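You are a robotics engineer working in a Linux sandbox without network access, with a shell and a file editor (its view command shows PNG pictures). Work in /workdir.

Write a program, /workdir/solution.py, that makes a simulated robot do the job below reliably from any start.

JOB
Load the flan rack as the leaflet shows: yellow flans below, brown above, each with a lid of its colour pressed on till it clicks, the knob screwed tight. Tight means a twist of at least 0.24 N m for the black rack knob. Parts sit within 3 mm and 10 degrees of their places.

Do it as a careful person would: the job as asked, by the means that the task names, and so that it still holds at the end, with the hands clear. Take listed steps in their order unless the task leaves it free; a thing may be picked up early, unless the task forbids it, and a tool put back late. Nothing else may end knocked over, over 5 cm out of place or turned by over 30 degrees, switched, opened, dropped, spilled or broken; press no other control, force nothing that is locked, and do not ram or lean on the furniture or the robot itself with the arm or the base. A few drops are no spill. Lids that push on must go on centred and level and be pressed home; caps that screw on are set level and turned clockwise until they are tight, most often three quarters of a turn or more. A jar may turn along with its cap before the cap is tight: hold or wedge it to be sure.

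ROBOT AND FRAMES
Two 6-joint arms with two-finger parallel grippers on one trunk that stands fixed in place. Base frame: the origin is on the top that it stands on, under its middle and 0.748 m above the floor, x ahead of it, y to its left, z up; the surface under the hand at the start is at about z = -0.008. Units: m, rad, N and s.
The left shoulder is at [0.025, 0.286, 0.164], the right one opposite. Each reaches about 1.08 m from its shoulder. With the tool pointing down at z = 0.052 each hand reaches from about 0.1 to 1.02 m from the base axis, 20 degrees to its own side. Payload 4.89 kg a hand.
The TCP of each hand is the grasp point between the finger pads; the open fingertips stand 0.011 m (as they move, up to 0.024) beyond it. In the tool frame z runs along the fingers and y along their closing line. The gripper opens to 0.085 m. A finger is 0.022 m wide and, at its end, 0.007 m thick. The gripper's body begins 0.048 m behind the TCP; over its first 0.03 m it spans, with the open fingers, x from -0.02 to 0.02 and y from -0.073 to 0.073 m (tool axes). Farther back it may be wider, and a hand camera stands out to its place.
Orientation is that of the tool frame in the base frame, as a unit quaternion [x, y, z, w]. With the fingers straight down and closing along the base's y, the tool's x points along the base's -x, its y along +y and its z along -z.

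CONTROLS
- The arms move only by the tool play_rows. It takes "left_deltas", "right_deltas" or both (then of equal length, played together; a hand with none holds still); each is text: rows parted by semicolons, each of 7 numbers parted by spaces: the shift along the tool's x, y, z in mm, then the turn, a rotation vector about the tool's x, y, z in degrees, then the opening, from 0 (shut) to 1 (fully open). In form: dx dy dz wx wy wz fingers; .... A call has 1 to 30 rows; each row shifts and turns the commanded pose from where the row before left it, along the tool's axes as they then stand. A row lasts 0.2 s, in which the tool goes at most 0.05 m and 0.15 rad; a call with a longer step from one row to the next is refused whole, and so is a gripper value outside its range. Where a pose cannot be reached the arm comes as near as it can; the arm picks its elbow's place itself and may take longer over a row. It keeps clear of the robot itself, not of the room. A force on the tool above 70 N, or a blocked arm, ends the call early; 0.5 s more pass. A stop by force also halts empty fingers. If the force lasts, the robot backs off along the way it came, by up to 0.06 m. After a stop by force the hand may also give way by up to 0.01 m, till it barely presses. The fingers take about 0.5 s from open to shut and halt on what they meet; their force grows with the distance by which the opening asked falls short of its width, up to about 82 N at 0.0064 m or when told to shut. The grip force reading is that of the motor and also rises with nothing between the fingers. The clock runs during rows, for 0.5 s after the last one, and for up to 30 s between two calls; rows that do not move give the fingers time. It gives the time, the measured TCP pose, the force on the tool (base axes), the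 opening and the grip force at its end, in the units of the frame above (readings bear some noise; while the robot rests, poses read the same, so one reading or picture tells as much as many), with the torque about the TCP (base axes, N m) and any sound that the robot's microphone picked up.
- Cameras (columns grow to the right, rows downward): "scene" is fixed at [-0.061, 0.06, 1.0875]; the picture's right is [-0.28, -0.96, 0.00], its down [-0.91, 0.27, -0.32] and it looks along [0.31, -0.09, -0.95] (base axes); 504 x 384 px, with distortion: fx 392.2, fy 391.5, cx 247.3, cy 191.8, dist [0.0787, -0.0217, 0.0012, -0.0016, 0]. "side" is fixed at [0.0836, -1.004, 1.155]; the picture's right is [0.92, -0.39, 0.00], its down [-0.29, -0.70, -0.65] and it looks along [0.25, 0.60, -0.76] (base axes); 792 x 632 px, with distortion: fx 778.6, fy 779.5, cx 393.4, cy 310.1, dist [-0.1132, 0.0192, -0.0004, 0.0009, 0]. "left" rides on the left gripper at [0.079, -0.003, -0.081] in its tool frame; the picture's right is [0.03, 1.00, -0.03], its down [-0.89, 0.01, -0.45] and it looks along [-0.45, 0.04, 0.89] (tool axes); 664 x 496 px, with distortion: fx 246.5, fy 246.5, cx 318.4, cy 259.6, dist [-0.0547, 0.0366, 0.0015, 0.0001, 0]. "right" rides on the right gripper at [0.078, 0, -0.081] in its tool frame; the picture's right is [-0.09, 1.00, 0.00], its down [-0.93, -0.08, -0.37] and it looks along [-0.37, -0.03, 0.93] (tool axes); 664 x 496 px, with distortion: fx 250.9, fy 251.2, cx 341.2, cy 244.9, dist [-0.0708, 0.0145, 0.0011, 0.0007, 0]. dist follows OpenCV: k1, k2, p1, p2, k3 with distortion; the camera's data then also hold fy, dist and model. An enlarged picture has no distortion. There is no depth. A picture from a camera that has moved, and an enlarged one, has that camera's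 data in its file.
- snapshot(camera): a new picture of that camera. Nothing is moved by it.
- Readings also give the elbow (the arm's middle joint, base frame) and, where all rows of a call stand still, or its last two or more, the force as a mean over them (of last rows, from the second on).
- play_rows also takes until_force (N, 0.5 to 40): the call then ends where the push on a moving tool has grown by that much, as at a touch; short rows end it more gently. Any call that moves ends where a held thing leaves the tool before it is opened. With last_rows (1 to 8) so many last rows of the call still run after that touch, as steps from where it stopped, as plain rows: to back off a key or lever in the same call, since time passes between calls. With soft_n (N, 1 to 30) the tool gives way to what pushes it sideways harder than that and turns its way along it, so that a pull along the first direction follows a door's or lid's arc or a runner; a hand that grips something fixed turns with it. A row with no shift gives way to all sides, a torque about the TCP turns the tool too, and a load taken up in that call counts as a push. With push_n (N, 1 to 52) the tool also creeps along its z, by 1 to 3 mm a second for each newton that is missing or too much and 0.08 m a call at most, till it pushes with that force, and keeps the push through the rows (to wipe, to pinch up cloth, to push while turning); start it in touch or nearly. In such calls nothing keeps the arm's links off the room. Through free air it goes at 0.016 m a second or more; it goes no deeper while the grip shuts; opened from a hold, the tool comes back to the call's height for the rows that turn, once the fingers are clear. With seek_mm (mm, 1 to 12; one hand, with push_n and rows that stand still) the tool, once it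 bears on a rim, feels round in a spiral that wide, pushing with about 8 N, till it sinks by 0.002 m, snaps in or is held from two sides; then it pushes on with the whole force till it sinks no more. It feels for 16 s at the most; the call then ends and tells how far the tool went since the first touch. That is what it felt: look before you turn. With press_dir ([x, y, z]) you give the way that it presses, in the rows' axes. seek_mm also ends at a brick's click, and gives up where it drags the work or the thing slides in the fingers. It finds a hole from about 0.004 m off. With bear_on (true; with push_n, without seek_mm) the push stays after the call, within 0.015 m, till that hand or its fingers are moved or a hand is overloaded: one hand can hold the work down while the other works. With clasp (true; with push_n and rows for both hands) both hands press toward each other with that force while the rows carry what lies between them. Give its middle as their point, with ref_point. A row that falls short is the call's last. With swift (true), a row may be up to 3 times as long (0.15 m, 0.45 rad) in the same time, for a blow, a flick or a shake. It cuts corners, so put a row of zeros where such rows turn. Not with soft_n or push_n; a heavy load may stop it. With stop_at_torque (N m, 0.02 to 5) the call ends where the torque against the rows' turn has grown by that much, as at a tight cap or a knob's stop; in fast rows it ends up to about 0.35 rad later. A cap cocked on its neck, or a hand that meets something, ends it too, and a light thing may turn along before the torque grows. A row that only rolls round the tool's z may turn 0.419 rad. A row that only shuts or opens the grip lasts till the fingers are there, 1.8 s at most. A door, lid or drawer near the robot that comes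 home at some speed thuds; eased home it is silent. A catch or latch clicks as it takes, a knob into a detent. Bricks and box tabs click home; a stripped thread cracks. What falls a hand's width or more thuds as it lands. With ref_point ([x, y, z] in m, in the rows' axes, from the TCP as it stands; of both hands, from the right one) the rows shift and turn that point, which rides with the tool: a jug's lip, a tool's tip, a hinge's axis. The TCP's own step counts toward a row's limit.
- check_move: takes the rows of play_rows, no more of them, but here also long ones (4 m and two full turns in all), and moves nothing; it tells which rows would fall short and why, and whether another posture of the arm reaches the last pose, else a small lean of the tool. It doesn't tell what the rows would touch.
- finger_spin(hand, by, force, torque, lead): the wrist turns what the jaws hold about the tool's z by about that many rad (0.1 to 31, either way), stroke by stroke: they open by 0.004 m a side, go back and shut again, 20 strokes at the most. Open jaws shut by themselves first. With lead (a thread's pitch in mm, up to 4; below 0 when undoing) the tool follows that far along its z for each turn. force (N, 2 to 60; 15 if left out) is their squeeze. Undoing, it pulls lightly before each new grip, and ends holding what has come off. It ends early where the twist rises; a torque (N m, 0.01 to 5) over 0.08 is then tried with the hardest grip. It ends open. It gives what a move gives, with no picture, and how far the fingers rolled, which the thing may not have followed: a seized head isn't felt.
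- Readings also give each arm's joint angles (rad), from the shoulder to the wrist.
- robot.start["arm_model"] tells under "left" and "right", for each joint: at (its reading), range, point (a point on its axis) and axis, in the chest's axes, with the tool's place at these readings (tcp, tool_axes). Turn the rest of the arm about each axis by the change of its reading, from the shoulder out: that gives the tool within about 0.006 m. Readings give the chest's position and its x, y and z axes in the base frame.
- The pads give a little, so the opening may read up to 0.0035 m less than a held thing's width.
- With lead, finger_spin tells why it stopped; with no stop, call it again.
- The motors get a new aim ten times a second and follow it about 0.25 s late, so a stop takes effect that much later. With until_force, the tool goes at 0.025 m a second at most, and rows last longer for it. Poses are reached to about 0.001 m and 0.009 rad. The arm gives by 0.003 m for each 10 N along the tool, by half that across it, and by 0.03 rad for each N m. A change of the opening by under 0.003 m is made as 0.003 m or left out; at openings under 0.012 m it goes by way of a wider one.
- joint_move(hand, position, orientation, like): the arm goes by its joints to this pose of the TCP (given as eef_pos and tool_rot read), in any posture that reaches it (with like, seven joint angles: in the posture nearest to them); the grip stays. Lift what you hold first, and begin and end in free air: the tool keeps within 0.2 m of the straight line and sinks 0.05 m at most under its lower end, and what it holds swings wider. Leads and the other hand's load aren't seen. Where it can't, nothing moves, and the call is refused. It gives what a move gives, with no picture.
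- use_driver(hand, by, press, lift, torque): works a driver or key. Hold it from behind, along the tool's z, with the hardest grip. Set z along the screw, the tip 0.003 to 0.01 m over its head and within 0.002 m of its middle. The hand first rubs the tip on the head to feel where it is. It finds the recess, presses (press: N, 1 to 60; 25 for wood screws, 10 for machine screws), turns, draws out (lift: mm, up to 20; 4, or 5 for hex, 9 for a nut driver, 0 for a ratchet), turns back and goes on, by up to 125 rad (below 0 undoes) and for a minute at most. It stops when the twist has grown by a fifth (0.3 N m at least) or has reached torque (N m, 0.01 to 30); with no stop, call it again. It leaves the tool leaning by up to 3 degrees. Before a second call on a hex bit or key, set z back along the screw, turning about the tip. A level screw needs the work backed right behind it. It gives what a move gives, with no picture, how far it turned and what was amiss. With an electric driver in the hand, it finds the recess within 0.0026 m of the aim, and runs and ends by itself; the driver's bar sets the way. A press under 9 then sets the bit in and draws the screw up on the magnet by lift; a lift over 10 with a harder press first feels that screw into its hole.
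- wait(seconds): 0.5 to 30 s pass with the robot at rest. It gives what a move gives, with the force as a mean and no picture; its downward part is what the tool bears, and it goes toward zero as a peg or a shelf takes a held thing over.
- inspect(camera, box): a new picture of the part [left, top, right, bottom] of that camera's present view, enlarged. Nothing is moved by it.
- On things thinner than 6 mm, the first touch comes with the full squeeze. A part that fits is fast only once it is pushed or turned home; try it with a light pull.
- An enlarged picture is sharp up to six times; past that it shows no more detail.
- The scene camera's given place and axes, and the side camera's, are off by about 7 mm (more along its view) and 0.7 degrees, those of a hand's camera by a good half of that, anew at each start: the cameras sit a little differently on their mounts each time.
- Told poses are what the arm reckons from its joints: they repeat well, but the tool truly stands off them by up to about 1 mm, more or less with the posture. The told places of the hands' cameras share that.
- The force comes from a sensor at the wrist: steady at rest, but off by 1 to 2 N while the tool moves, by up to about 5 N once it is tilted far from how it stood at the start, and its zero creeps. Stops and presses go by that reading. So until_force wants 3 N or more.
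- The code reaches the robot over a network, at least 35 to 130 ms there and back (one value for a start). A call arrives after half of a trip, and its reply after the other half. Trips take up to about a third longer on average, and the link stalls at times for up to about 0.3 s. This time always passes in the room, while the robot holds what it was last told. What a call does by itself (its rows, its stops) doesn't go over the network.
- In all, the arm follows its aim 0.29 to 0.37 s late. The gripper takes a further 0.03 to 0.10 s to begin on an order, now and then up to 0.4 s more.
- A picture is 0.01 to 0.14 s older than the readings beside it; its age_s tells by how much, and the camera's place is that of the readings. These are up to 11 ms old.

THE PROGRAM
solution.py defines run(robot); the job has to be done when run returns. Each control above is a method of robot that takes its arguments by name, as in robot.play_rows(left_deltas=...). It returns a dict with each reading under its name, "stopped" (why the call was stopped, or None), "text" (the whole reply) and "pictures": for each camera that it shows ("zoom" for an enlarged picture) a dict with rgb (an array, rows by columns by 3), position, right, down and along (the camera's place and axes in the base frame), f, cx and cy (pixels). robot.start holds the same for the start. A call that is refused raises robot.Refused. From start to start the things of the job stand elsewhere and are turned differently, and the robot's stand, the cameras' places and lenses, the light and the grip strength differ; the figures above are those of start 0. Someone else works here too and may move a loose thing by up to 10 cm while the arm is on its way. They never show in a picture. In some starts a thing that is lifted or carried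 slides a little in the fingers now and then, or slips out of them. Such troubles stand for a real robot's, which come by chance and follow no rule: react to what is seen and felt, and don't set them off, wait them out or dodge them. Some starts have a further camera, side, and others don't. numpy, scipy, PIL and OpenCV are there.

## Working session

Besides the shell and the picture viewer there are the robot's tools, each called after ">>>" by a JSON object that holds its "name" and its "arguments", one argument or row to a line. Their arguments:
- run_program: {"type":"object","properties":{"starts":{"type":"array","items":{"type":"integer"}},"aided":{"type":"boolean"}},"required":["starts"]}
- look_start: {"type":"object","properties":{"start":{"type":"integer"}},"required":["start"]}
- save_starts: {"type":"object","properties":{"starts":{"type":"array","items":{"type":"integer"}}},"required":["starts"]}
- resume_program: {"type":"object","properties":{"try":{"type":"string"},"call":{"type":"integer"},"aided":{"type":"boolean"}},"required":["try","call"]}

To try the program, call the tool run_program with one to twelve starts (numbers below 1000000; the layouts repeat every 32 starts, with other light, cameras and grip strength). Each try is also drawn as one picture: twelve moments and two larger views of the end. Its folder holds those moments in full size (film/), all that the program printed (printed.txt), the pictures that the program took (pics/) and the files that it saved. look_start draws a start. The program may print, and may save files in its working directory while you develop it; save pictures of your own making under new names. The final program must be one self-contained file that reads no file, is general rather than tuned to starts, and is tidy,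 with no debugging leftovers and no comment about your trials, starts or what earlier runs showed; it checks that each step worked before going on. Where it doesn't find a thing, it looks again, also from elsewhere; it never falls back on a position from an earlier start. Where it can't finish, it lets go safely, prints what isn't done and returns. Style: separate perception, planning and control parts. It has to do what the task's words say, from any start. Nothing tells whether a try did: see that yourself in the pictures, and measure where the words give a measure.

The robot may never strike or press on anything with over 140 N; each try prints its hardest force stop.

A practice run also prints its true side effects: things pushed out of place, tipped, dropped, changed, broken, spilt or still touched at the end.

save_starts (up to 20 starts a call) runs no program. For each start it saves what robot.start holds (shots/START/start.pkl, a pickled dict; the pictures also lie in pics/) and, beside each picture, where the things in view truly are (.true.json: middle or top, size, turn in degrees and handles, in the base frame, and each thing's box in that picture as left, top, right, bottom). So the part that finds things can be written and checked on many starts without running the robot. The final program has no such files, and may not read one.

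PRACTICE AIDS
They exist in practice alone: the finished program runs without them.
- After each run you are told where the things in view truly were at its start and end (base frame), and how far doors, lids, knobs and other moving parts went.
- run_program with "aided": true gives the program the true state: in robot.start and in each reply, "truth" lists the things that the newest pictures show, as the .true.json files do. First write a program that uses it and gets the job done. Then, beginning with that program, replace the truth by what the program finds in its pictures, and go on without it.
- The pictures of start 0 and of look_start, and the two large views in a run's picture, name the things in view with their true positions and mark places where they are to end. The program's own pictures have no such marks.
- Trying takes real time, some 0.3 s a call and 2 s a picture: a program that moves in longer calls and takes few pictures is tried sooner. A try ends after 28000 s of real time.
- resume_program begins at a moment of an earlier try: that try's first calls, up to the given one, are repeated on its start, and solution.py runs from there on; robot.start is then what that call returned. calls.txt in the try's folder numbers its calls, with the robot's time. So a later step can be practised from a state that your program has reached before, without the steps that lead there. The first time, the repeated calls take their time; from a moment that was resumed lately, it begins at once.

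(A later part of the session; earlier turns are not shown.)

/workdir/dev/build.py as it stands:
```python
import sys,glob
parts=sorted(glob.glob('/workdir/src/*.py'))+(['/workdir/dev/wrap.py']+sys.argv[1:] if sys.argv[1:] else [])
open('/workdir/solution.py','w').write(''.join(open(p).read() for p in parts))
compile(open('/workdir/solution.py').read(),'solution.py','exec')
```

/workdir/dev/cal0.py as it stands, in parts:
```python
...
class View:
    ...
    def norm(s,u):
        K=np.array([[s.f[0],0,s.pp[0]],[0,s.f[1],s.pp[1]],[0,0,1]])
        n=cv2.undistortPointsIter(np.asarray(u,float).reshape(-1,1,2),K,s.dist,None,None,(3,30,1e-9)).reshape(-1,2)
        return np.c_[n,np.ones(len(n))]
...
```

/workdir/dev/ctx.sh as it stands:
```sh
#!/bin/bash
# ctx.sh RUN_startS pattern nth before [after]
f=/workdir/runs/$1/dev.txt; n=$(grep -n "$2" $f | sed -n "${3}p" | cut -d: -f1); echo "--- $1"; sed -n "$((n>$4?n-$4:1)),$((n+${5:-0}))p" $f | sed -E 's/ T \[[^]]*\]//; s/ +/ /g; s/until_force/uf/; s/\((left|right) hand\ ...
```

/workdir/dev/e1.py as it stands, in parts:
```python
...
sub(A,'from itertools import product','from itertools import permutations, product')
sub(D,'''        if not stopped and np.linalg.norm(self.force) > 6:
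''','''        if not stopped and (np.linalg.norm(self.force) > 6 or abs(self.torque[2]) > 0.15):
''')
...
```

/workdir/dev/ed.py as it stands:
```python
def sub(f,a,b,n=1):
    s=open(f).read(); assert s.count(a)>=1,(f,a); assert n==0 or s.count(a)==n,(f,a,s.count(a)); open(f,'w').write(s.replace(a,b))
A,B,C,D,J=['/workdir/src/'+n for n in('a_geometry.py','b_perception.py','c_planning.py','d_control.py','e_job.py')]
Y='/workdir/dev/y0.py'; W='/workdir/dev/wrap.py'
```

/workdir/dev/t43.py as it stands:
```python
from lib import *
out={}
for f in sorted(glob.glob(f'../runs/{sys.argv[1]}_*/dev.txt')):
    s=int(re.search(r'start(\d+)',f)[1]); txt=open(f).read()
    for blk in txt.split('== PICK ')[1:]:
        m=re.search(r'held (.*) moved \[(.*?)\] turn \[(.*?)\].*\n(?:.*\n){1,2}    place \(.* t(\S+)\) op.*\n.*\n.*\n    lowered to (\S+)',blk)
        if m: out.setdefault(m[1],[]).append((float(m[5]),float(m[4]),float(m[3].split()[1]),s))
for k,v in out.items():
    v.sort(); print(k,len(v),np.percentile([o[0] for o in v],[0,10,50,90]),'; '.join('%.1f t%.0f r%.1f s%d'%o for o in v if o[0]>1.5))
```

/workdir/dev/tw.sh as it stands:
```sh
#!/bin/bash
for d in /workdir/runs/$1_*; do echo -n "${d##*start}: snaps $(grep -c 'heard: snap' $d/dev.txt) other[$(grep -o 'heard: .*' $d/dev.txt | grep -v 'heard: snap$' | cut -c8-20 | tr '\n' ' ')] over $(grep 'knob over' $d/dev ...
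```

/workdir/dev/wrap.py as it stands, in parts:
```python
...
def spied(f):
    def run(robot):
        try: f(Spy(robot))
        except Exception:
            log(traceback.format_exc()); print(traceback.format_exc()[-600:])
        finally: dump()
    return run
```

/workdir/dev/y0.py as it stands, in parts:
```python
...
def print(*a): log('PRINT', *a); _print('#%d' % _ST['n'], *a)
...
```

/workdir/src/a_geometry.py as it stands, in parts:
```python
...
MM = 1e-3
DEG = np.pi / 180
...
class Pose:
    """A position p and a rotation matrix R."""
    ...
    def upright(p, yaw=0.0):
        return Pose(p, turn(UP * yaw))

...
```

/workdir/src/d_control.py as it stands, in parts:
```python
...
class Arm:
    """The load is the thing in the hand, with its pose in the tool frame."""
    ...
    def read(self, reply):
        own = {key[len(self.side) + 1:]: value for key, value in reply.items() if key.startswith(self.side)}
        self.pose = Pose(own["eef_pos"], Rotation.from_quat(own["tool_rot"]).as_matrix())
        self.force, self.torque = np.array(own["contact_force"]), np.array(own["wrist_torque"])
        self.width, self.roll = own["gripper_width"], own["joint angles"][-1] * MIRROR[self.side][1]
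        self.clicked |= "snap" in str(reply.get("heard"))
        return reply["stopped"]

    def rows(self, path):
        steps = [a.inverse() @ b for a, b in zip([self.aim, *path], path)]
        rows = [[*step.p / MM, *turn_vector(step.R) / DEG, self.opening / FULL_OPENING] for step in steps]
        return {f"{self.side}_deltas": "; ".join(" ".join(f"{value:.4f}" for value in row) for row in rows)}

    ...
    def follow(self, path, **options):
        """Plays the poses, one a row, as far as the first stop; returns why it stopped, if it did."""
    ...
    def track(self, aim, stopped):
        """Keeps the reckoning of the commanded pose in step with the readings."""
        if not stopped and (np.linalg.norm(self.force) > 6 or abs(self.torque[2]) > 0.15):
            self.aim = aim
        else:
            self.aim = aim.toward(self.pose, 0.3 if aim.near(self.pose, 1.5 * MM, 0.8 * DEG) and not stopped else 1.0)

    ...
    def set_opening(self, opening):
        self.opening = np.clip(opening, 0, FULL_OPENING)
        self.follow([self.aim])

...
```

>>> {"name": "run_program", "arguments": {
  "starts": [7,16,0,18,37,57,58,54]
}}

```text
start 7: the program ran to its end; ended at 966 s after 443 calls; force stops 0; side effects: none; picture: runs/030_start7/film.png
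truly, at the start (base frame, m): rack foot middle [0.303, -0.022, 0.068], turned -71.0 degrees; three-cup tier middle [0.525, 0.348, 0.02], turned -54.0 degrees; three-cup tier middle [0.626, -0.274, 0.02], turned 142.0 degrees; egg flan middle [0.322, 0.348, 0.02], turned 87.0 degrees; egg flan middle [0.221, 0.3, 0.02], turned 55.0 degrees; egg flan middle [0.221, 0.117, 0.02], turned -27.0 degrees; coffee flan middle [0.218, 0.201, 0.02], turned 73.0 degrees; coffee flan middle [0.291, 0.247, 0.02], turned 20.0 degrees; coffee flan middle [0.333, 0.161, 0.02], turned 84.0 degrees; spoked lid guard middle [0.457, 0.037, 0.002], turned -76.0 degrees; yellow flan lid middle [0.428, -0.172, 0.005], turned -133.0 degrees; yellow flan lid middle [0.439, -0.384, 0.005], turned 147.0 degrees; yellow flan lid middle [0.397, -0.251, 0.005], turned 175.0 degrees; brown flan lid middle [0.339, -0.394, 0.005], turned 134.0 degrees; brown flan lid middle [0.236, -0.247, -0.001], turned 20.0 degrees; brown flan lid middle [0.333, -0.204, 0.005], turned -141.0 degrees
truly, at the end (base frame, m): rack foot middle [0.302, -0.021, 0.068], turned -76.0 degrees; three-cup tier middle [0.313, -0.018, 0.032], turned -76.0 degrees; three-cup tier middle [0.299, -0.031, 0.087], turned 165.0 degrees; egg flan middle [0.29, -0.064, 0.03], turned -8.0 degrees; egg flan middle [0.346, -0.009, 0.03], turned 50.0 degrees; egg flan middle [0.271, 0.011, 0.03], turned 78.0 degrees; coffee flan middle [0.346, -0.009, 0.084], turned 69.0 degrees; coffee flan middle [0.291, -0.064, 0.084], turned 75.0 degrees; coffee flan middle [0.27, 0.012, 0.084], turned 70.0 degrees; spoked lid guard middle [0.301, -0.021, 0.123], turned -76.0 degrees; yellow flan lid middle [0.29, -0.064, 0.049], turned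 -108.0 degrees; yellow flan lid middle [0.271, 0.011, 0.049], turned 28.0 degrees; yellow flan lid middle [0.346, -0.009, 0.049], turned 170.0 degrees; brown flan lid middle [0.291, -0.064, 0.103], turned 108.0 degrees; brown flan lid middle [0.346, -0.009, 0.103], turned 15.0 degrees; brown flan lid middle [0.27, 0.012, 0.103], turned -156.0 degrees
#443 While withdrawing: the left arm was held up on its way
#443 The rack is loaded and the knob is tight.

start 16: the program ran to its end; ended at 910 s after 421 calls; force stops 0; side effects: none; picture: runs/030_start16/film.png
truly, at the start (base frame, m): rack foot middle [0.302, -0.063, 0.07], turned -69.0 degrees; three-cup tier middle [0.572, 0.266, 0.024], turned 127.0 degrees; three-cup tier middle [0.568, -0.37, 0.024], turned 106.0 degrees; egg flan middle [0.382, 0.312, 0.027], turned -74.0 degrees; egg flan middle [0.278, 0.172, 0.024], turned 40.0 degrees; egg flan middle [0.357, 0.205, 0.024], turned 38.0 degrees; coffee flan middle [0.303, 0.27, 0.024], turned 3.0 degrees; coffee flan middle [0.38, 0.107, 0.024], turned -155.0 degrees; coffee flan middle [0.278, 0.109, 0.024], turned -178.0 degrees; spoked lid guard middle [0.438, -0.017, 0.005], turned -105.0 degrees; yellow flan lid middle [0.244, -0.192, 0.009], turned 137.0 degrees; yellow flan lid middle [0.361, -0.318, 0.009], turned -34.0 degrees; yellow flan lid middle [0.285, -0.28, 0.009], turned -14.0 degrees; brown flan lid middle [0.36, -0.392, 0.009], turned -70.0 degrees; brown flan lid middle [0.368, -0.207, 0.009], turned -178.0 degrees; brown flan lid middle [0.268, -0.387, 0.009], turned -59.0 degrees
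truly, at the end (base frame, m): rack foot middle [0.302, -0.063, 0.07], turned -69.0 degrees; three-cup tier middle [0.294, -0.056, 0.035], turned 51.0 degrees; three-cup tier middle [0.3, -0.074, 0.088], turned 170.0 degrees; egg flan middle [0.344, -0.047, 0.033], turned -63.0 degrees; egg flan middle [0.269, -0.035, 0.033], turned -78.0 degrees; egg flan middle [0.296, -0.106, 0.033], turned -81.0 degrees; coffee flan middle [0.294, -0.107, 0.086], turned 62.0 degrees; coffee flan middle [0.269, -0.035, 0.086], turned -165.0 degrees; coffee flan middle [0.343, -0.049, 0.086], turned -175.0 degrees; spoked lid guard middle [0.301, -0.063, 0.124], turned -128.0 degrees; yellow flan lid middle [0.296, -0.106, 0.051], turned 117.0 degrees; yellow flan lid middle [0.269, -0.035, 0.051], turned 42.0 degrees; yellow flan lid middle [0.344, -0.047, 0.051], turned -13.0 degrees; brown flan lid middle [0.294, -0.107, 0.105], turned -61.0 degrees; brown flan lid middle [0.269, -0.035, 0.105], turned 111.0 degrees; brown flan lid middle [0.343, -0.049, 0.105], turned -59.0 degrees
#421 The rack is loaded and the knob is tight.

start 0: the program ran to its end; ended at 1388 s after 658 calls; force stops 0; side effects: none; picture: runs/030_start0/film.png
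truly, at the start (base frame, m): rack foot middle [0.203, -0.091, 0.068], turned 105.0 degrees; three-cup tier middle [0.462, 0.255, 0.02], turned -86.0 degrees; three-cup tier middle [0.574, -0.408, 0.02], turned -52.0 degrees; egg flan middle [0.205, 0.262, 0.019], turned 29.0 degrees; egg flan middle [0.281, 0.122, 0.019], turned -82.0 degrees; egg flan middle [0.28, 0.024, 0.019], turned 142.0 degrees; coffee flan middle [0.295, 0.266, 0.019], turned 0.0 degrees; coffee flan middle [0.186, 0.176, 0.019], turned -45.0 degrees; coffee flan middle [0.186, 0.075, 0.019], turned 97.0 degrees; spoked lid guard middle [0.412, -0.04, 0.001], turned -81.0 degrees; yellow flan lid middle [0.289, -0.437, 0.004], turned -125.0 degrees; yellow flan lid middle [0.372, -0.404, 0.004], turned 75.0 degrees; yellow flan lid middle [0.244, -0.24, 0.004], turned -85.0 degrees; brown flan lid middle [0.33, -0.338, 0.004], turned -141.0 degrees; brown flan lid middle [0.163, -0.299, -0.002], turned -7.0 degrees; brown flan lid middle [0.319, -0.259, 0.004], turned 110.0 degrees
truly, at the end (base frame, m): rack foot middle [0.202, -0.092, 0.068], turned 104.0 degrees; three-cup tier middle [0.211, -0.1, 0.031], turned -134.0 degrees; three-cup tier middle [0.205, -0.08, 0.086], turned -16.0 degrees; egg flan middle [0.213, -0.048, 0.029], turned 79.0 degrees; egg flan middle [0.159, -0.104, 0.029], turned 92.0 degrees; egg flan middle [0.235, -0.123, 0.029], turned 122.0 degrees; coffee flan middle [0.214, -0.048, 0.084], turned 59.0 degrees; coffee flan middle [0.234, -0.123, 0.084], turned -56.0 degrees; coffee flan middle [0.158, -0.103, 0.084], turned 97.0 degrees; spoked lid guard middle [0.202, -0.092, 0.123], turned -75.0 degrees; yellow flan lid middle [0.235, -0.123, 0.048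], turned -126.0 degrees; yellow flan lid middle [0.159, -0.104, 0.048], turned -105.0 degrees; yellow flan lid middle [0.213, -0.048, 0.048], turned 14.0 degrees; brown flan lid middle [0.234, -0.123, 0.103], turned 148.0 degrees; brown flan lid middle [0.214, -0.048, 0.103], turned 3.0 degrees; brown flan lid middle [0.158, -0.103, 0.103], turned 110.0 degrees
#196 Setback: the tier slipped out of the fingers
#259 Setback: the tier is not where it was
#314 Setback: the tier is not where it was
#384 Setback: the jaws did not close on the tier alone
#658 The rack is loaded and the knob is tight.

start 18: the program ran to its end; ended at 874 s after 422 calls; force stops 0; side effects: none; picture: runs/030_start18/film.png
truly, at the start (base frame, m): rack foot middle [0.269, 0.035, 0.066], turned -105.0 degrees; three-cup tier middle [0.576, 0.275, 0.021], turned -113.0 degrees; three-cup tier middle [0.413, -0.313, 0.021], turned 77.0 degrees; egg flan middle [0.283, 0.313, 0.021], turned -102.0 degrees; egg flan middle [0.271, 0.187, 0.021], turned -153.0 degrees; egg flan middle [0.355, 0.165, 0.021], turned 22.0 degrees; coffee flan middle [0.33, 0.377, 0.021], turned -138.0 degrees; coffee flan middle [0.346, 0.272, 0.021], turned 35.0 degrees; coffee flan middle [0.406, 0.349, 0.021], turned 122.0 degrees; spoked lid guard middle [0.445, 0.063, 0.003], turned -111.0 degrees; yellow flan lid middle [0.163, -0.301, 0.01], turned 139.0 degrees; yellow flan lid middle [0.279, -0.279, 0.006], turned 133.0 degrees; yellow flan lid middle [0.19, -0.191, 0.006], turned -17.0 degrees; brown flan lid middle [0.288, -0.197, 0.006], turned 150.0 degrees; brown flan lid middle [0.295, -0.111, 0.006], turned 8.0 degrees; brown flan lid middle [0.197, -0.109,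 0.006], turned 32.0 degrees
truly, at the end (base frame, m): rack foot middle [0.272, 0.035, 0.066], turned -106.0 degrees; three-cup tier middle [0.282, 0.033, 0.032], turned -105.0 degrees; three-cup tier middle [0.263, 0.028, 0.084], turned 133.0 degrees; egg flan middle [0.313, 0.024, 0.03], turned -113.0 degrees; egg flan middle [0.241, 0.005, 0.03], turned 65.0 degrees; egg flan middle [0.261, 0.077, 0.03], turned -129.0 degrees; coffee flan middle [0.312, 0.022, 0.082], turned -140.0 degrees; coffee flan middle [0.24, 0.006, 0.082], turned 44.0 degrees; coffee flan middle [0.261, 0.077, 0.082], turned 61.0 degrees; spoked lid guard middle [0.271, 0.035, 0.118], turned -108.0 degrees; yellow flan lid middle [0.313, 0.024, 0.048], turned 136.0 degrees; yellow flan lid middle [0.261, 0.077, 0.048], turned -138.0 degrees; yellow flan lid middle [0.241, 0.005, 0.048], turned 42.0 degrees; brown flan lid middle [0.312, 0.022, 0.1], turned 147.0 degrees; brown flan lid middle [0.261, 0.077, 0.1], turned -73.0 degrees; brown flan lid middle [0.24, 0.006, 0.1], turned 50.0 degrees
#422 The rack is loaded and the knob is tight.

start 37: the program ran to its end; ended at 1059 s after 526 calls; force stops 0; side effects: none; picture: runs/030_start37/film.png
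truly, at the start (base frame, m): rack foot middle [0.233, -0.017, 0.074], turned -172.0 degrees; three-cup tier middle [0.487, 0.332, 0.027], turned 31.0 degrees; three-cup tier middle [0.588, -0.326, 0.027], turned -107.0 degrees; egg flan middle [0.32, 0.292, 0.026], turned -100.0 degrees; egg flan middle [0.329, 0.19, 0.026], turned -85.0 degrees; egg flan middle [0.315, 0.108, 0.026], turned -5.0 degrees; coffee flan middle [0.218, 0.314, 0.026], turned 152.0 degrees; coffee flan middle [0.251, 0.235, 0.026], turned 10.0 degrees; coffee flan middle [0.2, 0.156, 0.026], turned -168.0 degrees; spoked lid guard middle [0.429, 0.095, 0.008], turned -82.0 degrees; yellow flan lid middle [0.207, -0.247, 0.005], turned -52.0 degrees; yellow flan lid middle [0.301, -0.275, 0.011], turned 175.0 degrees; yellow flan lid middle [0.375, -0.256, 0.011], turned 171.0 degrees; brown flan lid middle [0.34, -0.364, 0.011], turned -93.0 degrees; brown flan lid middle [0.289, -0.17, 0.011], turned -93.0 degrees; brown flan lid middle [0.355, -0.147, 0.011], turned -7.0 degrees
truly, at the end (base frame, m): rack foot middle [0.233, -0.018, 0.074], turned -172.0 degrees; three-cup tier middle [0.241, -0.011, 0.038], turned -51.0 degrees; three-cup tier middle [0.242, -0.011, 0.092], turned -52.0 degrees; egg flan middle [0.192, -0.001, 0.036], turned 18.0 degrees; egg flan middle [0.267, 0.01, 0.036], turned -115.0 degrees; egg flan middle [0.24, -0.062, 0.036], turned -65.0 degrees; coffee flan middle [0.239, -0.062, 0.09], turned 167.0 degrees; coffee flan middle [0.192, -0.001, 0.09], turned 39.0 degrees; coffee flan middle [0.268, 0.009, 0.09], turned -108.0 degrees; spoked lid guard middle [0.233, -0.017, 0.128], turned -52.0 degrees; yellow flan lid middle [0.267, 0.01, 0.055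], turned -51.0 degrees; yellow flan lid middle [0.24, -0.062, 0.055], turned 96.0 degrees; yellow flan lid middle [0.192, -0.001, 0.055], turned 30.0 degrees; brown flan lid middle [0.268, 0.009, 0.108], turned -93.0 degrees; brown flan lid middle [0.192, -0.001, 0.108], turned -93.0 degrees; brown flan lid middle [0.239, -0.062, 0.108], turned -6.0 degrees
#102 Setback: the yellow flan slipped out of the fingers
#284 Setback: the brown flan slipped out of the fingers
#526 The rack is loaded and the knob is tight.

start 57: the program ran to its end; ended at 951 s after 417 calls; force stops 0; side effects: none; picture: runs/030_start57/film.png
truly, at the start (base frame, m): rack foot middle [0.288, -0.026, 0.067], turned -76.0 degrees; three-cup tier middle [0.447, 0.307, 0.02], turned 36.0 degrees; three-cup tier middle [0.585, -0.301, 0.02], turned -143.0 degrees; egg flan middle [0.287, 0.301, 0.02], turned -78.0 degrees; egg flan middle [0.175, 0.316, 0.02], turned 0.0 degrees; egg flan middle [0.312, 0.1, 0.02], turned 22.0 degrees; coffee flan middle [0.324, 0.214, 0.02], turned 57.0 degrees; coffee flan middle [0.231, 0.226, 0.02], turned -121.0 degrees; coffee flan middle [0.204, 0.132, 0.02], turned 168.0 degrees; spoked lid guard middle [0.439, 0.03, 0.002], turned -92.0 degrees; yellow flan lid middle [0.416, -0.349, 0.005], turned -126.0 degrees; yellow flan lid middle [0.397, -0.183, 0.005], turned -119.0 degrees; yellow flan lid middle [0.294, -0.286, 0.005], turned 142.0 degrees; brown flan lid middle [0.296, -0.206, 0.005], turned 79.0 degrees; brown flan lid middle [0.331, -0.363, 0.005], turned -64.0 degrees; brown flan lid middle [0.38, -0.28, 0.005], turned 49.0 degrees
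truly, at the end (base frame, m): rack foot middle [0.287, -0.024, 0.067], turned -78.0 degrees; three-cup tier middle [0.28, -0.016, 0.032], turned 42.0 degrees; three-cup tier middle [0.298, -0.022, 0.086], turned -77.0 degrees; egg flan middle [0.274, -0.066, 0.029], turned -171.0 degrees; egg flan middle [0.331, -0.015, 0.029], turned 18.0 degrees; egg flan middle [0.258, 0.009, 0.029], turned 130.0 degrees; coffee flan middle [0.257, 0.008, 0.083], turned 46.0 degrees; coffee flan middle [0.33, -0.015, 0.083], turned -122.0 degrees; coffee flan middle [0.274, -0.067, 0.083], turned -133.0 degrees; spoked lid guard middle [0.287, -0.025, 0.121], turned -80.0 degrees; yellow flan lid middle [0.258, 0.009, 0.048], turned -13.0 degrees; yellow flan lid middle [0.274, -0.066, 0.048], turned 114.0 degrees; yellow flan lid middle [0.331, -0.015, 0.048], turned 140.0 degrees; brown flan lid middle [0.274, -0.067, 0.102], turned 147.0 degrees; brown flan lid middle [0.33, -0.015, 0.102], turned -65.0 degrees; brown flan lid middle [0.257, 0.008, 0.102], turned 28.0 degrees
#417 While withdrawing: the left arm was held up on its way
#417 The rack is loaded and the knob is tight.

start 58: the program ran to its end; ended at 1075 s after 484 calls; force stops 0; side effects: none; picture: runs/030_start58/film.png
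truly, at the start (base frame, m): rack foot middle [0.313, 0.053, 0.067], turned -99.0 degrees; three-cup tier middle [0.547, 0.35, 0.022], turned -40.0 degrees; three-cup tier middle [0.557, -0.333, 0.022], turned 3.0 degrees; egg flan middle [0.348, 0.182, 0.022], turned -91.0 degrees; egg flan middle [0.269, 0.266, 0.022], turned 29.0 degrees; egg flan middle [0.247, 0.385, 0.022], turned 127.0 degrees; coffee flan middle [0.369, 0.335, 0.022], turned 33.0 degrees; coffee flan middle [0.366, 0.27, 0.022], turned -81.0 degrees; coffee flan middle [0.271, 0.196, 0.022], turned 132.0 degrees; spoked lid guard middle [0.45, 0.113, 0.004], turned -93.0 degrees; yellow flan lid middle [0.175, -0.322, 0.001], turned 88.0 degrees; yellow flan lid middle [0.365, -0.119, 0.007], turned 124.0 degrees; yellow flan lid middle [0.359, -0.321, 0.007], turned -135.0 degrees; brown flan lid middle [0.249, -0.156, 0.007], turned 25.0 degrees; brown flan lid middle [0.258, -0.237, 0.007], turned -133.0 degrees; brown flan lid middle [0.34, -0.243, 0.007], turned -27.0 degrees
truly, at the end (base frame, m): rack foot middle [0.312, 0.054, 0.067], turned -99.0 degrees; three-cup tier middle [0.323, 0.052, 0.085], turned -100.0 degrees; three-cup tier middle [0.308, 0.064, 0.033], turned 22.0 degrees; egg flan middle [0.286, 0.02, 0.031], turned 169.0 degrees; egg flan middle [0.296, 0.093, 0.031], turned -131.0 degrees; egg flan middle [0.354, 0.048, 0.031], turned 128.0 degrees; coffee flan middle [0.297, 0.094, 0.082], turned 30.0 degrees; coffee flan middle [0.285, 0.021, 0.082], turned -143.0 degrees; coffee flan middle [0.354, 0.046, 0.082], turned 131.0 degrees; spoked lid guard middle [0.312, 0.054, 0.119], turned -100.0 degrees; yellow flan lid middle [0.354, 0.048, 0.049],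 turned 69.0 degrees; yellow flan lid middle [0.286, 0.02, 0.049], turned 123.0 degrees; yellow flan lid middle [0.296, 0.093, 0.049], turned -135.0 degrees; brown flan lid middle [0.285, 0.021, 0.101], turned 54.0 degrees; brown flan lid middle [0.354, 0.046, 0.1], turned -134.0 degrees; brown flan lid middle [0.297, 0.094, 0.1], turned 42.0 degrees
#64 Setback: the tier slipped out of the fingers
#484 The rack is loaded and the knob is tight.

start 54: the program ran to its end; ended at 948 s after 427 calls; force stops 0; side effects: none; picture: runs/030_start54/film.png
truly, at the start (base frame, m): rack foot middle [0.245, -0.091, 0.068], turned -93.0 degrees; three-cup tier middle [0.489, 0.21, 0.021], turned -159.0 degrees; three-cup tier middle [0.5, -0.436, 0.021], turned -31.0 degrees; egg flan middle [0.328, 0.176, 0.021], turned -61.0 degrees; egg flan middle [0.223, 0.165, 0.021], turned 167.0 degrees; egg flan middle [0.318, 0.05, 0.021], turned 20.0 degrees; coffee flan middle [0.231, 0.272, 0.021], turned -147.0 degrees; coffee flan middle [0.328, 0.271, 0.021], turned 92.0 degrees; coffee flan middle [0.223, 0.06, 0.021], turned -163.0 degrees; spoked lid guard middle [0.416, -0.03, 0.004], turned -107.0 degrees; yellow flan lid middle [0.313, -0.403, 0.007], turned -14.0 degrees; yellow flan lid middle [0.195, -0.352, 0.007], turned -31.0 degrees; yellow flan lid middle [0.196, -0.248, 0.007], turned 163.0 degrees; brown flan lid middle [0.214, -0.429, 0.007], turned 164.0 degrees; brown flan lid middle [0.299, -0.339, 0.007], turned 9.0 degrees; brown flan lid middle [0.305, -0.267, 0.007], turned 78.0 degrees
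truly, at the end (base frame, m): rack foot middle [0.244, -0.092, 0.068], turned -95.0 degrees; three-cup tier middle [0.238, -0.102, 0.033], turned 145.0 degrees; three-cup tier middle [0.24, -0.082, 0.086], turned 24.0 degrees; egg flan middle [0.225, -0.053, 0.03], turned 148.0 degrees; egg flan middle [0.22, -0.128, 0.03], turned 56.0 degrees; egg flan middle [0.288, -0.096, 0.03], turned 29.0 degrees; coffee flan middle [0.288, -0.096, 0.083], turned -150.0 degrees; coffee flan middle [0.227, -0.052, 0.083], turned 50.0 degrees; coffee flan middle [0.219, -0.128, 0.083], turned -145.0 degrees; spoked lid guard middle [0.245, -0.092, 0.121], turned -95.0 degrees; yellow flan lid middle [0.22, -0.128, 0.049], turned -86.0 degrees; yellow flan lid middle [0.288, -0.096, 0.049], turned -33.0 degrees; yellow flan lid middle [0.225, -0.053, 0.049], turned -119.0 degrees; brown flan lid middle [0.288, -0.096, 0.102], turned 161.0 degrees; brown flan lid middle [0.219, -0.128, 0.102], turned 6.0 degrees; brown flan lid middle [0.227, -0.052, 0.102], turned 147.0 degrees
#427 The rack is loaded and the knob is tight.
```

```bash
cd /workdir/dev && export OMP_NUM_THREADS=1 OPENBLAS_NUM_THREADS=1 && ./tw.sh 030; python t43.py 030; ./ctx.sh 030_start7 'While withdrawing' 1 8 0; ./ctx.sh 030_start57 'While withdrawing' 1 6 0; grep -c 'lowered to' ../runs/030*/dev.txt
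```

```text
0: snaps 6 other[] over 0.2 minrack 0.39 T 0.11 0.15 0.13 0.30 0.08 0.08 0.65 0.33 0.71 0.79 =0.71 
16: snaps 6 other[] over 0.2 minrack 0.39 T 0.10 0.12 0.16 0.23 0.34 0.37 0.41 0.38 0.27 0.27 =0.38 
18: snaps 6 other[] over -0.1 minrack 0.53 T 0.08 0.13 0.19 0.27 0.36 0.40 0.40 0.60 0.58 =0.58 
37: snaps 6 other[thud ] over -0.4 minrack 0.41 T 0.12 0.15 0.19 0.26 0.30 0.43 0.49 =0.43 
54: snaps 6 other[] over 0.4 minrack 0.44 T 0.16 0.22 0.33 0.20 0.12 0.14 =0.22 0.32 0.57 0.88 =0.57 
57: snaps 6 other[] over 1.0 minrack 0.40 T 0.27 0.19 0.17 0.49 0.57 =0.49 
58: snaps 6 other[] over 0.0 minrack 0.46 T 0.07 0.07 0.10 0.13 0.18 0.24 0.30 0.31 0.45 0.46 =0.45 
7: snaps 6 other[] over 0.4 minrack 0.34 T 0.11 0.18 0.28 0.21 0.42 0.17 0.14 0.59 0.11 0.83 0.74 =0.74 
tier 16 [-0.7 -0.4  0.1  0.3] 
yellow flan 24 [-0.8  -0.67 -0.05  0.77] 5.2 t0 r-0.1 s37
yellow lid 24 [-0.2   0.43  1.    1.64] 1.7 t0 r-0.2 s57; 2.2 t0 r0.0 s37; 5.4 t0 r-0.1 s7
brown flan 24 [-2.3  -0.84 -0.1   0.84] 4.0 t0 r-0.3 s7; 5.0 t0 r-0.2 s58
brown lid 24 [-0.5   0.03  0.65  4.6 ] 2.5 t0 r-0.4 s37; 5.5 t40 r-0.0 s0; 5.6 t0 r-0.3 s58; 6.0 t15 r-0.1 s7
guard 8 [-0.3  -0.16  0.15  8.88] 27.5 t0 r0.3 s57
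knob 8 [-2.   -1.72 -0.8   0.8 ] 
--- 030_start7
 twist 0.74
#436 t953 right=1 (302.1 -20.7 168.0 y50.9 t0.3) F [-0.7 -0.3 -0.6] w49.7 g0 
#437 t954 right=3 (303.4 -21.6 208.0 y49.5 t0.1) F [-0.3 -0.1 -0.4] w49.7 g0 
 twist =0.74
#438 t955 left=2 (319.4 44.4 28.5 y78.6 t49.3) F [ 1.3 -1.4 7.5] w0.0 g81 
#439 t957 left=4 (326.4 92.1 70.7 y78.7 t48.0) F [-2.4 -0.9 0.8] w0.0 g58 
#441 t961 right=16 (369.8 -379.9 279.4 y0.2 t0.4) F [-0.4 0.1 -0.9] w49.7 g0 
#443 t966 left=21 (368.1 380.0 271.5 y0.2 t0.2) F [-0.3 -1.7 0.8] w0.0 g58 
PRINT While withdrawing: the left arm was held up on its way
--- 030_start57
#411 t939 right=3 (287.1 -23.7 204.9 y70.5 t0.2) F [-0.5 0.6 -0.9] w50.4 g0 
 twist =0.49
#412 t940 left=2 (306.2 39.4 28.5 y75.4 t49.0) F [ 1. -1.1 7.1] w0.0 g84 
#413 t942 left=4 (316.4 87.1 70.8 y75.6 t48.0) F [-2.3 -0.5 1. ] w0.0 g71 
#415 t946 right=16 (368.6 -379.8 278.7 y0.0 t0.3) F [ 0.1 0.9 -0.6] w50.4 g0 
#417 t951 left=21 (369.1 379.3 272.1 y0.3 t0.1) F [-0.2 0. -0.3] w0.0 g72 
PRINT While withdrawing: the left arm was held up on its way
../runs/030_start0/dev.txt:19
../runs/030_start16/dev.txt:16
../runs/030_start18/dev.txt:16
../runs/030_start37/dev.txt:19
../runs/030_start54/dev.txt:16
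../runs/030_start57/dev.txt:18
../runs/030_start58/dev.txt:20
../runs/030_start7/dev.txt:24
```

```bash
cd /workdir/dev && ./ctx.sh 030_start0 'Setback' 1 6 0; ./ctx.sh 030_start0 'Setback' 2 12 0;  ./ctx.sh 030_start0 'Setback' 3 10 0; ./ctx.sh 030_start0 'Setback' 4 22 0; grep -n "  tier (" ../runs/030_start0/dev.txt
```

```text
--- 030_start0
#191 t383 right=14 uf=5 (564.3 -414.3 38.8 y98.1 t0.4) F [ 0.2 -0.4 0.4] w44.1 g0 
#192 pic 50 right f426
 locate tier (564.0 -414.1 -9.0 y38.0 l0.0) moved [-0.35 0.41 0. ] dyaw 0.0 score 0.70 sc 1.026
#193 t387 right=1 (564.3 -414.3 39.0 y98.1 t0.2) F [ 0.2 0.1 -0.2] w24.3 g63 
#194 t388 right=3 (563.8 -414.2 53.9 y98.1 t0.2) F [ 0.1 -0.1 -1.9] w24.3 g64 
#196 t390 right=30 (564.0 -414.0 173.8 y98.1 t0.3) F [ 0.1 0. -0.5] w18.2 g0 STOP<row 7 : the held thing left the tool; the commanded pose is now the measured one> 
PRINT Setback: the tier slipped out of the fingers
--- 030_start0
#251 pic 68 right f594
 locate tier (205.6 -92.0 40.6 y76.5 l0.0) moved [2.11 0.3 0. ] dyaw 1.3 score 0.39 sc 1.004
 grasp tier right (211.3 -93.3 91.3 y-13.5 t28.0) op 43 cl 2.9 cost 5.7
#253 t505 right=12 (240.4 -100.3 149.2 y-13.5 t27.8) F [ 0.1 -1.4 0.6] w43.7 g0 
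#254 pic 69 right f251
#255 pic 70 right f589
 locate tier (204.1 -92.0 41.8 y74.6 l5.4) moved [-1.45 -0.07 1.12] dyaw -1.9 score 0.44 sc 1.019
 grasp tier right (214.7 -90.6 91.6 y4.6 t33.4) op 44 cl 2.8 cost 5.6
#257 t510 right=8 (250.4 -87.3 145.9 y4.7 t33.4) F [ 1.2 -2. 2.5] w43.7 g0 
#258 pic 71 right f251
#259 pic 72 right f594
 locate tier (206.2 -89.7 41.8 y76.7 l0.0) moved [2.06 2.33 0. ] dyaw 2.0 score 0.37 sc 1.005
PRINT Setback: the tier is not where it was
--- 030_start0
 grasp tier right (205.4 -81.1 91.2 y76.4 t32.5) op 44 cl 3.0 cost 5.8
#308 t612 right=19 (212.7 -46.9 145.5 y76.4 t32.5) F [ 3.8 -0.8 1.8] w44.1 g0 
#309 pic 87 right f251
#310 pic 88 right f599
 locate tier (204.8 -89.4 41.2 y76.0 l0.0) moved [1.09 1.3 0. ] dyaw -0.4 score 0.41 sc 0.999
 grasp tier right (208.9 -85.2 91.9 y46.0 t28.0) op 43 cl 2.8 cost 5.6
#312 t617 right=10 (230.9 -62.9 149.1 y45.8 t28.1) F [ 2.9 -1.4 2.2] w44.1 g0 
#313 pic 89 right f251
#314 pic 90 right f589
 locate tier (203.6 -88.3 41.2 y77.2 l0.0) moved [-1.21 1.15 0. ] dyaw 1.2 score 0.36 sc 1.010
PRINT Setback: the tier is not where it was
--- 030_start0
#367 t724 right=7 (227.8 -56.6 142.5 y56.0 t32.3) F [ 3. -0.6 2.8] w43.7 g0 
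#368 pic 107 right f251
#369 pic 108 right f577
 locate tier (205.9 -91.3 37.0 y75.5 l0.0) moved [2.44 2.43 0. ] dyaw -0.2 score 0.41 sc 1.017
 grasp tier right (211.7 -90.8 87.7 y5.5 t28.0) op 43 cl 2.3 cost 6.2
#371 t730 right=12 (242.1 -87.7 144.8 y5.4 t28.0) F [ 1.2 -0.6 2.2] w43.7 g0 
#372 pic 109 right f251
#373 pic 110 right f596
 locate tier (202.1 -90.3 37.0 y76.8 l0.0) moved [-3.77 1.02 0. ] dyaw 1.3 score 0.43 sc 1.019
 grasp tier right (206.8 -86.8 87.7 y36.8 t28.0) op 44 cl 1.5 cost 7.0
#375 t735 right=9 (231.1 -68.3 144.9 y36.8 t28.1) F [ 3.2 -1.2 2.7] w43.7 g0 
#376 pic 111 right f251
#377 pic 112 right f590
 locate tier (201.6 -89.5 37.0 y77.4 l0.0) moved [-0.52 0.85 0. ] dyaw 0.5 score 0.42 sc 1.020
#378 t739 right=2 (231.0 -68.3 144.9 y36.8 t28.1) F [ 2.9 -1.4 2.5] w43.7 g0 
#379 t742 right=14 uf=5 (206.6 -86.4 87.9 y36.8 t28.1) F [ 3.6 -1.1 2.5] w43.7 g0 
#380 pic 113 right f421
 locate tier (202.8 -92.4 36.2 y77.4 l3.5) moved [ 1.2 -2.94 -0.81] dyaw -0.0 score 0.41 sc 1.019
#381 t746 right=4 uf=5 (209.8 -89.9 87.6 y36.6 t29.7) F [ 2.4 -0.7 2. ] w43.7 g0 
#382 t747 right=1 (209.1 -89.0 88.6 y36.6 t29.7) F [-1.1 3.7 5.8] w17.9 g3 
#383 t749 right=1 (208.2 -87.7 87.8 y36.6 t29.7) F [ 3.1 -1. 2.5] w43.7 g0 
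#384 t751 right=4 (230.5 -68.6 145.0 y36.8 t28.1) F [ 2.5 -0.7 1.6] w43.7 g0 
PRINT Setback: the jaws did not close on the tier alone
40:        tier (451.0 253.5 -9.0 y4.4 l0.0) 0.68
41:        tier (563.6 -415.2 -9.0 y38.0 l0.0) 0.68
320:        tier (203.4 -92.7 38.4 y76.0 l5.1) 0.41
398:        tier (203.7 -90.7 41.2 y76.4 l4.5) 0.41
466:        tier (203.6 -92.7 38.6 y75.9 l5.3) 0.41
553:        tier (563.6 -411.1 -9.0 y38.8 l0.0) 0.68
```

```bash
cd /workdir/dev && grep -E '^#(42[0-9]|43[0-9]) ' ../runs/030_start7/dev.txt | sed -E 's/ +/ /g' | cut -c1-150; grep -E '^#(40[3-9]|41[0-3]) ' ../runs/030_start57/dev.txt | sed -E 's/ +/ /g' | cut -c1-150; grep -B1 '^    twist' ../runs/030_start16/dev.txt | grep '^#' | sed -E 's/ +/ /g' | cut -c1-150; sed -n '420,424p' ../runs/030_start7/calls.txt | cut -c1-150
```

```text
#420 t929 left=12 push_n=30 press_dir=[-0.74 -0. 0.67] bear_on=True (318.5 43.9 28.3 y78.4 t49.1) F [-7.1 0.5 29.3] T [-0.12 0.03 0.18] w0.0 g82 
#422 t933 right=17 (303.0 -22.1 208.3 y93.6 t0.0) F [-0.8 0.2 -0.4] T [ 0.03 -0.11 0.01] w50.4 g0 
#423 t936 right=10 until_force=5 (303.6 -21.6 167.8 y93.6 t0.0) F [-0.4 0.5 0. ] T [-0.02 -0.09 0.03] w50.4 g0 
#424 t937 right=1 (304.0 -21.6 168.2 y93.6 t0.2) F [ 3.4 -0.2 -0.1] T [ 0.03 -0.09 0.03] w34.3 g35 
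#425 t938 right=3 (304.0 -21.5 168.2 y89.7 t0.2) F [ 2.5 -0.8 2. ] T [ 0.01 -0.12 0.11] w34.3 g35 
#426 t939 right=3 (304.0 -21.5 168.2 y85.8 t0.1) F [ 2.9 -0.9 2.1] T [-0.03 -0.13 0.18] w34.3 g34 
#427 t941 right=3 (304.0 -21.5 168.2 y81.9 t0.1) F [ 3.6 -0.9 -0.6] T [ 0.1 -0.16 0.28] w34.3 g35 
#428 t942 right=3 (303.8 -21.5 168.2 y78.0 t0.1) F [ 2.8 -1.6 1.3] T [-0.11 0.05 0.21] w34.3 g35 
#429 t943 right=3 (303.7 -21.5 168.2 y74.0 t0.1) F [-3.2 -1.2 2.9] T [-0.27 -0.26 0.42] w34.3 g34 
#430 t944 right=3 (303.4 -21.4 168.2 y70.0 t0.1) F [1.6 0.8 0.1] T [0.49 0.25 0.17] w34.3 g35 
#431 t946 right=3 (302.9 -21.1 168.0 y66.3 t0.2) F [-1.7 -0.4 -0.1] T [ 0.16 -0.59 0.14] w34.3 g35 
#432 t947 right=3 (303.2 -21.1 168.0 y62.3 t0.3) F [-5. 5.1 -0.5] T [-0.6 -0.71 0.59] w34.3 g35 
#433 t948 right=3 (302.9 -21.1 168.0 y58.6 t0.1) F [-4.1 4.6 -0.7] T [-0.29 -0.73 0.11] w34.3 g35 
#434 t950 right=3 (302.7 -21.0 167.9 y54.9 t0.4) F [-4.9 5.4 -0.1] T [ 0.5 -0.02 0.83] w34.3 g35 
#435 t951 right=3 (302.2 -20.8 167.9 y51.0 t0.3) F [-6.5 7.2 -0.4] T [-0.73 -0.41 0.74] w34.3 g35 
#436 t953 right=1 (302.1 -20.7 168.0 y50.9 t0.3) F [-0.7 -0.3 -0.6] T [ 0.08 -0.12 0.02] w49.7 g0 
#437 t954 right=3 (303.4 -21.6 208.0 y49.5 t0.1) F [-0.3 -0.1 -0.4] T [ 0.04 -0.06 -0.01] w49.7 g0 
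#438 t955 left=2 (319.4 44.4 28.5 y78.6 t49.3) F [ 1.3 -1.4 7.5] T [ 0.13 -0.19 0.22] w0.0 g81 
#439 t957 left=4 (326.4 92.1 70.7 y78.7 t48.0) F [-2.4 -0.9 0.8] T [ 0.11 -0.16 0.18] w0.0 g58 
#403 t927 right=9 until_force=5 (287.0 -23.7 165.2 y90.5 t0.2) F [-0.2 0.4 0. ] T [-0.06 -0.04 0. ] w48.4 g0 
#404 t928 right=1 (288.0 -23.6 165.9 y90.5 t0.0) F [-0.4 -3.5 6.6] T [ 0. -0.05 0.05] w34.4 g53 
#405 t930 right=3 (287.9 -23.6 165.9 y87.0 t0.0) F [-1.5 0.2 2.7] T [ 0.04 -0.25 0.27] w34.4 g53 
#406 t931 right=3 (287.8 -23.6 165.9 y83.0 t0.2) F [2.2 1.9 0.4] T [-0.45 -0.23 0.19] w34.4 g54 
#407 t933 right=3 (287.7 -23.5 165.9 y78.9 t0.3) F [1.6 0.6 2.8] T [-0.27 0.4 0.17] w34.4 g53 
#408 t934 right=3 (287.4 -23.6 165.9 y75.2 t0.3) F [-0.7 2.8 0.3] T [-0.42 -0.67 0.49] w34.4 g54 
#409 t935 right=3 (287.0 -23.4 165.9 y71.2 t0.1) F [-2.2 2.2 1.7] T [-0.39 -0.66 0.57] w34.4 g53 
#410 t937 right=1 (287.0 -23.4 165.9 y71.0 t0.3) F [ 0. 0.7 -0.7] T [-0.1 -0.02 0. ] w50.4 g0 
#411 t939 right=3 (287.1 -23.7 204.9 y70.5 t0.2) F [-0.5 0.6 -0.9] T [-0.08 -0.08 -0.01] w50.4 g0 
#412 t940 left=2 (306.2 39.4 28.5 y75.4 t49.0) F [ 1. -1.1 7.1] T [ 0.1 -0.28 0.28] w0.0 g84 
#413 t942 left=4 (316.4 87.1 70.8 y75.6 t48.0) F [-2.3 -0.5 1. ] T [ 0.17 -0.23 0.23] w0.0 g71 
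#404 t885 right=3 (301.8 -63.8 166.9 y92.3 t0.3) F [-0.4 -0.4 3. ] T [-0.02 0.01 0.1 ] w33.5 g18 
#405 t886 right=3 (301.7 -63.8 166.9 y88.4 t0.3) F [ 0.5 -0.1 0.4] T [-0.01 0.05 0.12] w33.5 g18 
#406 t887 right=3 (301.7 -63.8 166.9 y84.4 t0.3) F [0.3 0.4 0.8] T [-0.1 0.02 0.16] w33.5 g18 
#407 t888 right=3 (301.6 -63.8 166.9 y80.3 t0.3) F [ 0.4 -0.1 0.5] T [-0.02 0.02 0.23] w33.5 g18 
#408 t890 right=3 (301.6 -63.7 166.9 y76.6 t0.3) F [ 0.4 -0.2 0.5] T [-0.02 -0.02 0.34] w33.5 g18 
#409 t891 right=3 (301.6 -63.7 166.8 y72.8 t0.3) F [ 0.3 -0.1 0.5] T [-0.06 -0.09 0.37] w33.5 g18 
#410 t892 right=3 (301.6 -63.5 166.8 y68.8 t0.1) F [0.7 0. 0.2] T [0.02 0. 0.41] w33.9 g20 
#411 t894 right=3 (301.6 -63.4 166.8 y64.7 t0.1) F [ 0.7 -0.2 0.4] T [0.02 0.05 0.38] w33.9 g20 
#412 t895 right=3 (301.6 -63.3 166.8 y60.7 t0.1) F [ 1.1 -0.1 0.5] T [-0.04 -0.09 0.27] w33.9 g20 
#413 t896 right=3 (301.7 -63.3 166.7 y56.5 t0.1) F [1.2 0. 0.2] T [-0.02 0.1 0.27] w33.9 g20 
#415 t899 right=3 (301.3 -63.7 206.4 y56.1 t0.1) F [ 0.4 -0.2 -0.5] T [ 0.02 0.06 -0.01] w50.3 g0 
420 928.9 s play_rows
421 929.0 s check_move
422 933.1 s play_rows
423 935.8 s play_rows
424 936.9 s play_rows
```

```bash
cd /workdir/dev && python - <<'EOF'
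from ed import *
sub(D,'''        if not stopped and (np.linalg.norm(self.force) > 6 or abs(self.torque[2]) > 0.15):
''','''        if not stopped and np.linalg.norm(self.force) > 6:
''')
EOF
cat > y1.py <<'EOF'

def run(robot):
    pics = {s: robot.snapshot(camera=s)['pictures'][s] for s in ['right']}
    robot.start = dict(robot.start, pictures=pics)
    arm = Arm(robot, 'right'); arm.opening = 50 * MM
    def steps(n, angle):
        out = []
        for _ in range(n):
            path = [arm.aim @ Pose.upright((0, 0, 0), a) for a in np.linspace(0, angle, 4)[1:]]
            arm.follow(path); arm.aim = path[-1]
            out.append('%.2f' % arm.torque[2])
        print('step %.0f' % (angle / DEG), *out)
    def watch(tag):
        T = []
        for _ in range(5):
            r = robot.wait(seconds=1.5); arm.read(r); T.append(arm.torque[2])
        print(tag, 'wait', np.array(T), 'g', r['right_grasp_force']); T=[]
        for _ in range(5):
            r = robot.play_rows(**arm.rows([arm.aim]*8)); arm.read(r); T.append(arm.torque[2])
        print(tag, 'rows', np.array(T))
        return r
    def regrip(to):
        arm.set_opening(50 * MM); arm.set_opening(to * MM)
    regrip(32); steps(10, -3 * DEG); 
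    regrip(32); steps(10, 3 * DEG); watch('soft')
    regrip(28.5); steps(4, 4 * DEG); r=watch('hard'); print(r['text'][-900:])
    regrip(20); steps(25, 5 * DEG)
    arm.set_opening(50 * MM)
run = spied(run)
EOF
cd .. && python dev/build.py dev/y1.py
```

```text
(no output)
```

>>> {"name": "resume_program", "arguments": {
  "try": "030_start57",
  "call": 410
}}

```text
start 57: the program ran to its end; ended at 1062 s after 79 calls; force stops 0; side effects: fr foot is still touched; fr knob is still touched; picture: runs/031_start57/film.png
truly, at the start (base frame, m): rack foot middle [0.288, -0.026, 0.067], turned -76.0 degrees; three-cup tier middle [0.447, 0.307, 0.02], turned 36.0 degrees; three-cup tier middle [0.585, -0.301, 0.02], turned -143.0 degrees; egg flan middle [0.287, 0.301, 0.02], turned -78.0 degrees; egg flan middle [0.175, 0.316, 0.02], turned 0.0 degrees; egg flan middle [0.312, 0.1, 0.02], turned 22.0 degrees; coffee flan middle [0.324, 0.214, 0.02], turned 57.0 degrees; coffee flan middle [0.231, 0.226, 0.02], turned -121.0 degrees; coffee flan middle [0.204, 0.132, 0.02], turned 168.0 degrees; spoked lid guard middle [0.439, 0.03, 0.002], turned -92.0 degrees; yellow flan lid middle [0.416, -0.349, 0.005], turned -126.0 degrees; yellow flan lid middle [0.397, -0.183, 0.005], turned -119.0 degrees; yellow flan lid middle [0.294, -0.286, 0.005], turned 142.0 degrees; brown flan lid middle [0.296, -0.206, 0.005], turned 79.0 degrees; brown flan lid middle [0.331, -0.363, 0.005], turned -64.0 degrees; brown flan lid middle [0.38, -0.28, 0.005], turned 49.0 degrees
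truly, at the end (base frame, m): rack foot middle [0.279, -0.026, 0.068], turned -108.0 degrees; three-cup tier middle [0.277, -0.016, 0.032], turned 12.0 degrees; three-cup tier middle [0.289, -0.03, 0.086], turned -107.0 degrees; egg flan middle [0.246, -0.057, 0.03], turned 159.0 degrees; egg flan middle [0.322, -0.041, 0.03], turned -12.0 degrees; egg flan middle [0.27, 0.016, 0.029], turned 118.0 degrees; coffee flan middle [0.269, 0.016, 0.083], turned 14.0 degrees; coffee flan middle [0.321, -0.04, 0.084], turned -150.0 degrees; coffee flan middle [0.246, -0.057, 0.084], turned -163.0 degrees; spoked lid guard middle [0.278, -0.026, 0.121], turned -111.0 degrees; yellow flan lid middle [0.27, 0.016, 0.048], turned -13.0 degrees; yellow flan lid middle [0.246, -0.056, 0.048], turned 83.0 degrees; yellow flan lid middle [0.321, -0.041, 0.048], turned 111.0 degrees; brown flan lid middle [0.246, -0.057, 0.102], turned 117.0 degrees; brown flan lid middle [0.321, -0.04, 0.102], turned -93.0 degrees; brown flan lid middle [0.269, 0.016, 0.102], turned -3.0 degrees
step -3 -0.51 -0.35 -0.38 -0.31 -0.25 -0.19 -0.15 -0.11 -0.08 -0.05
step 3 0.08 0.12 0.15 0.20 0.27 0.31 0.12 0.21 0.47 0.42
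soft wait [ 0.27 -0.05  0.34  0.07 -0.08] g 19.8
soft rows [-0.12 -0.11  0.14 -0.16  0.08]
step 4 0.65 0.75 0.47 0.90
hard wait [ 0.38  0.37  0.16 -0.19  0.55] g 55.4
hard rows [ 0.07  0.63  0.04 -0.32 -0.25]
: [0.308, 0.0392, 0.0283]
left_tool_rot: [-0.555, 0.721, -0.259, -0.325]
left_contact_force: [1.9, -2.2, 29.3]
left_mean force: [1.45, -1.61, 29.71]
left_still pressing with: 30
left_wrist_torque: [-0.21, -0.24, 0.45]
left_gripper_width: 0.0
left_grasp_force: 84.2
left_joint angles: [0.222, 0.312, 0.0, 2.574, 2.864, 0.714, 1.522]
left_elbow: [0.1862, 0.385, 0.5681]
right_eef_pos: [0.2871, -0.0231, 0.1655]
right_tool_rot: [-0.46, 0.888, 0.004, 0.001]
right_contact_force: [-2.6, 2.9, 2.6]
right_mean force: [-3.35, 4.16, 2.26]
right_wrist_torque: [0.45, 0.07, -0.25]
right_gripper_width: 0.0344
right_grasp_force: 55.1
right_joint angles: [0.75, -0.026, 0.0, 2.079, 2.056, 1.566, -0.206]
right_elbow: [0.0471, -0.423, 0.5889]
right joints allow a turn about the tool's z of: [3.142, -2.793]
chest position: [-0.0, -0.0, 0.164]
chest axes: [[1.0, 0.0, 0.0003], [0.0, 1.0, 0.0], [-0.0003, 0.0, 1.0]]
step 5 0.31 0.76 0.81 0.61 0.63 1.15 0.87 0.90 1.32 1.15 0.81 0.90 1.01 1.57 1.58 1.29 1.53 1.73 1.81 1.90 1.82 1.93 2.02 2.17 2.36
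```

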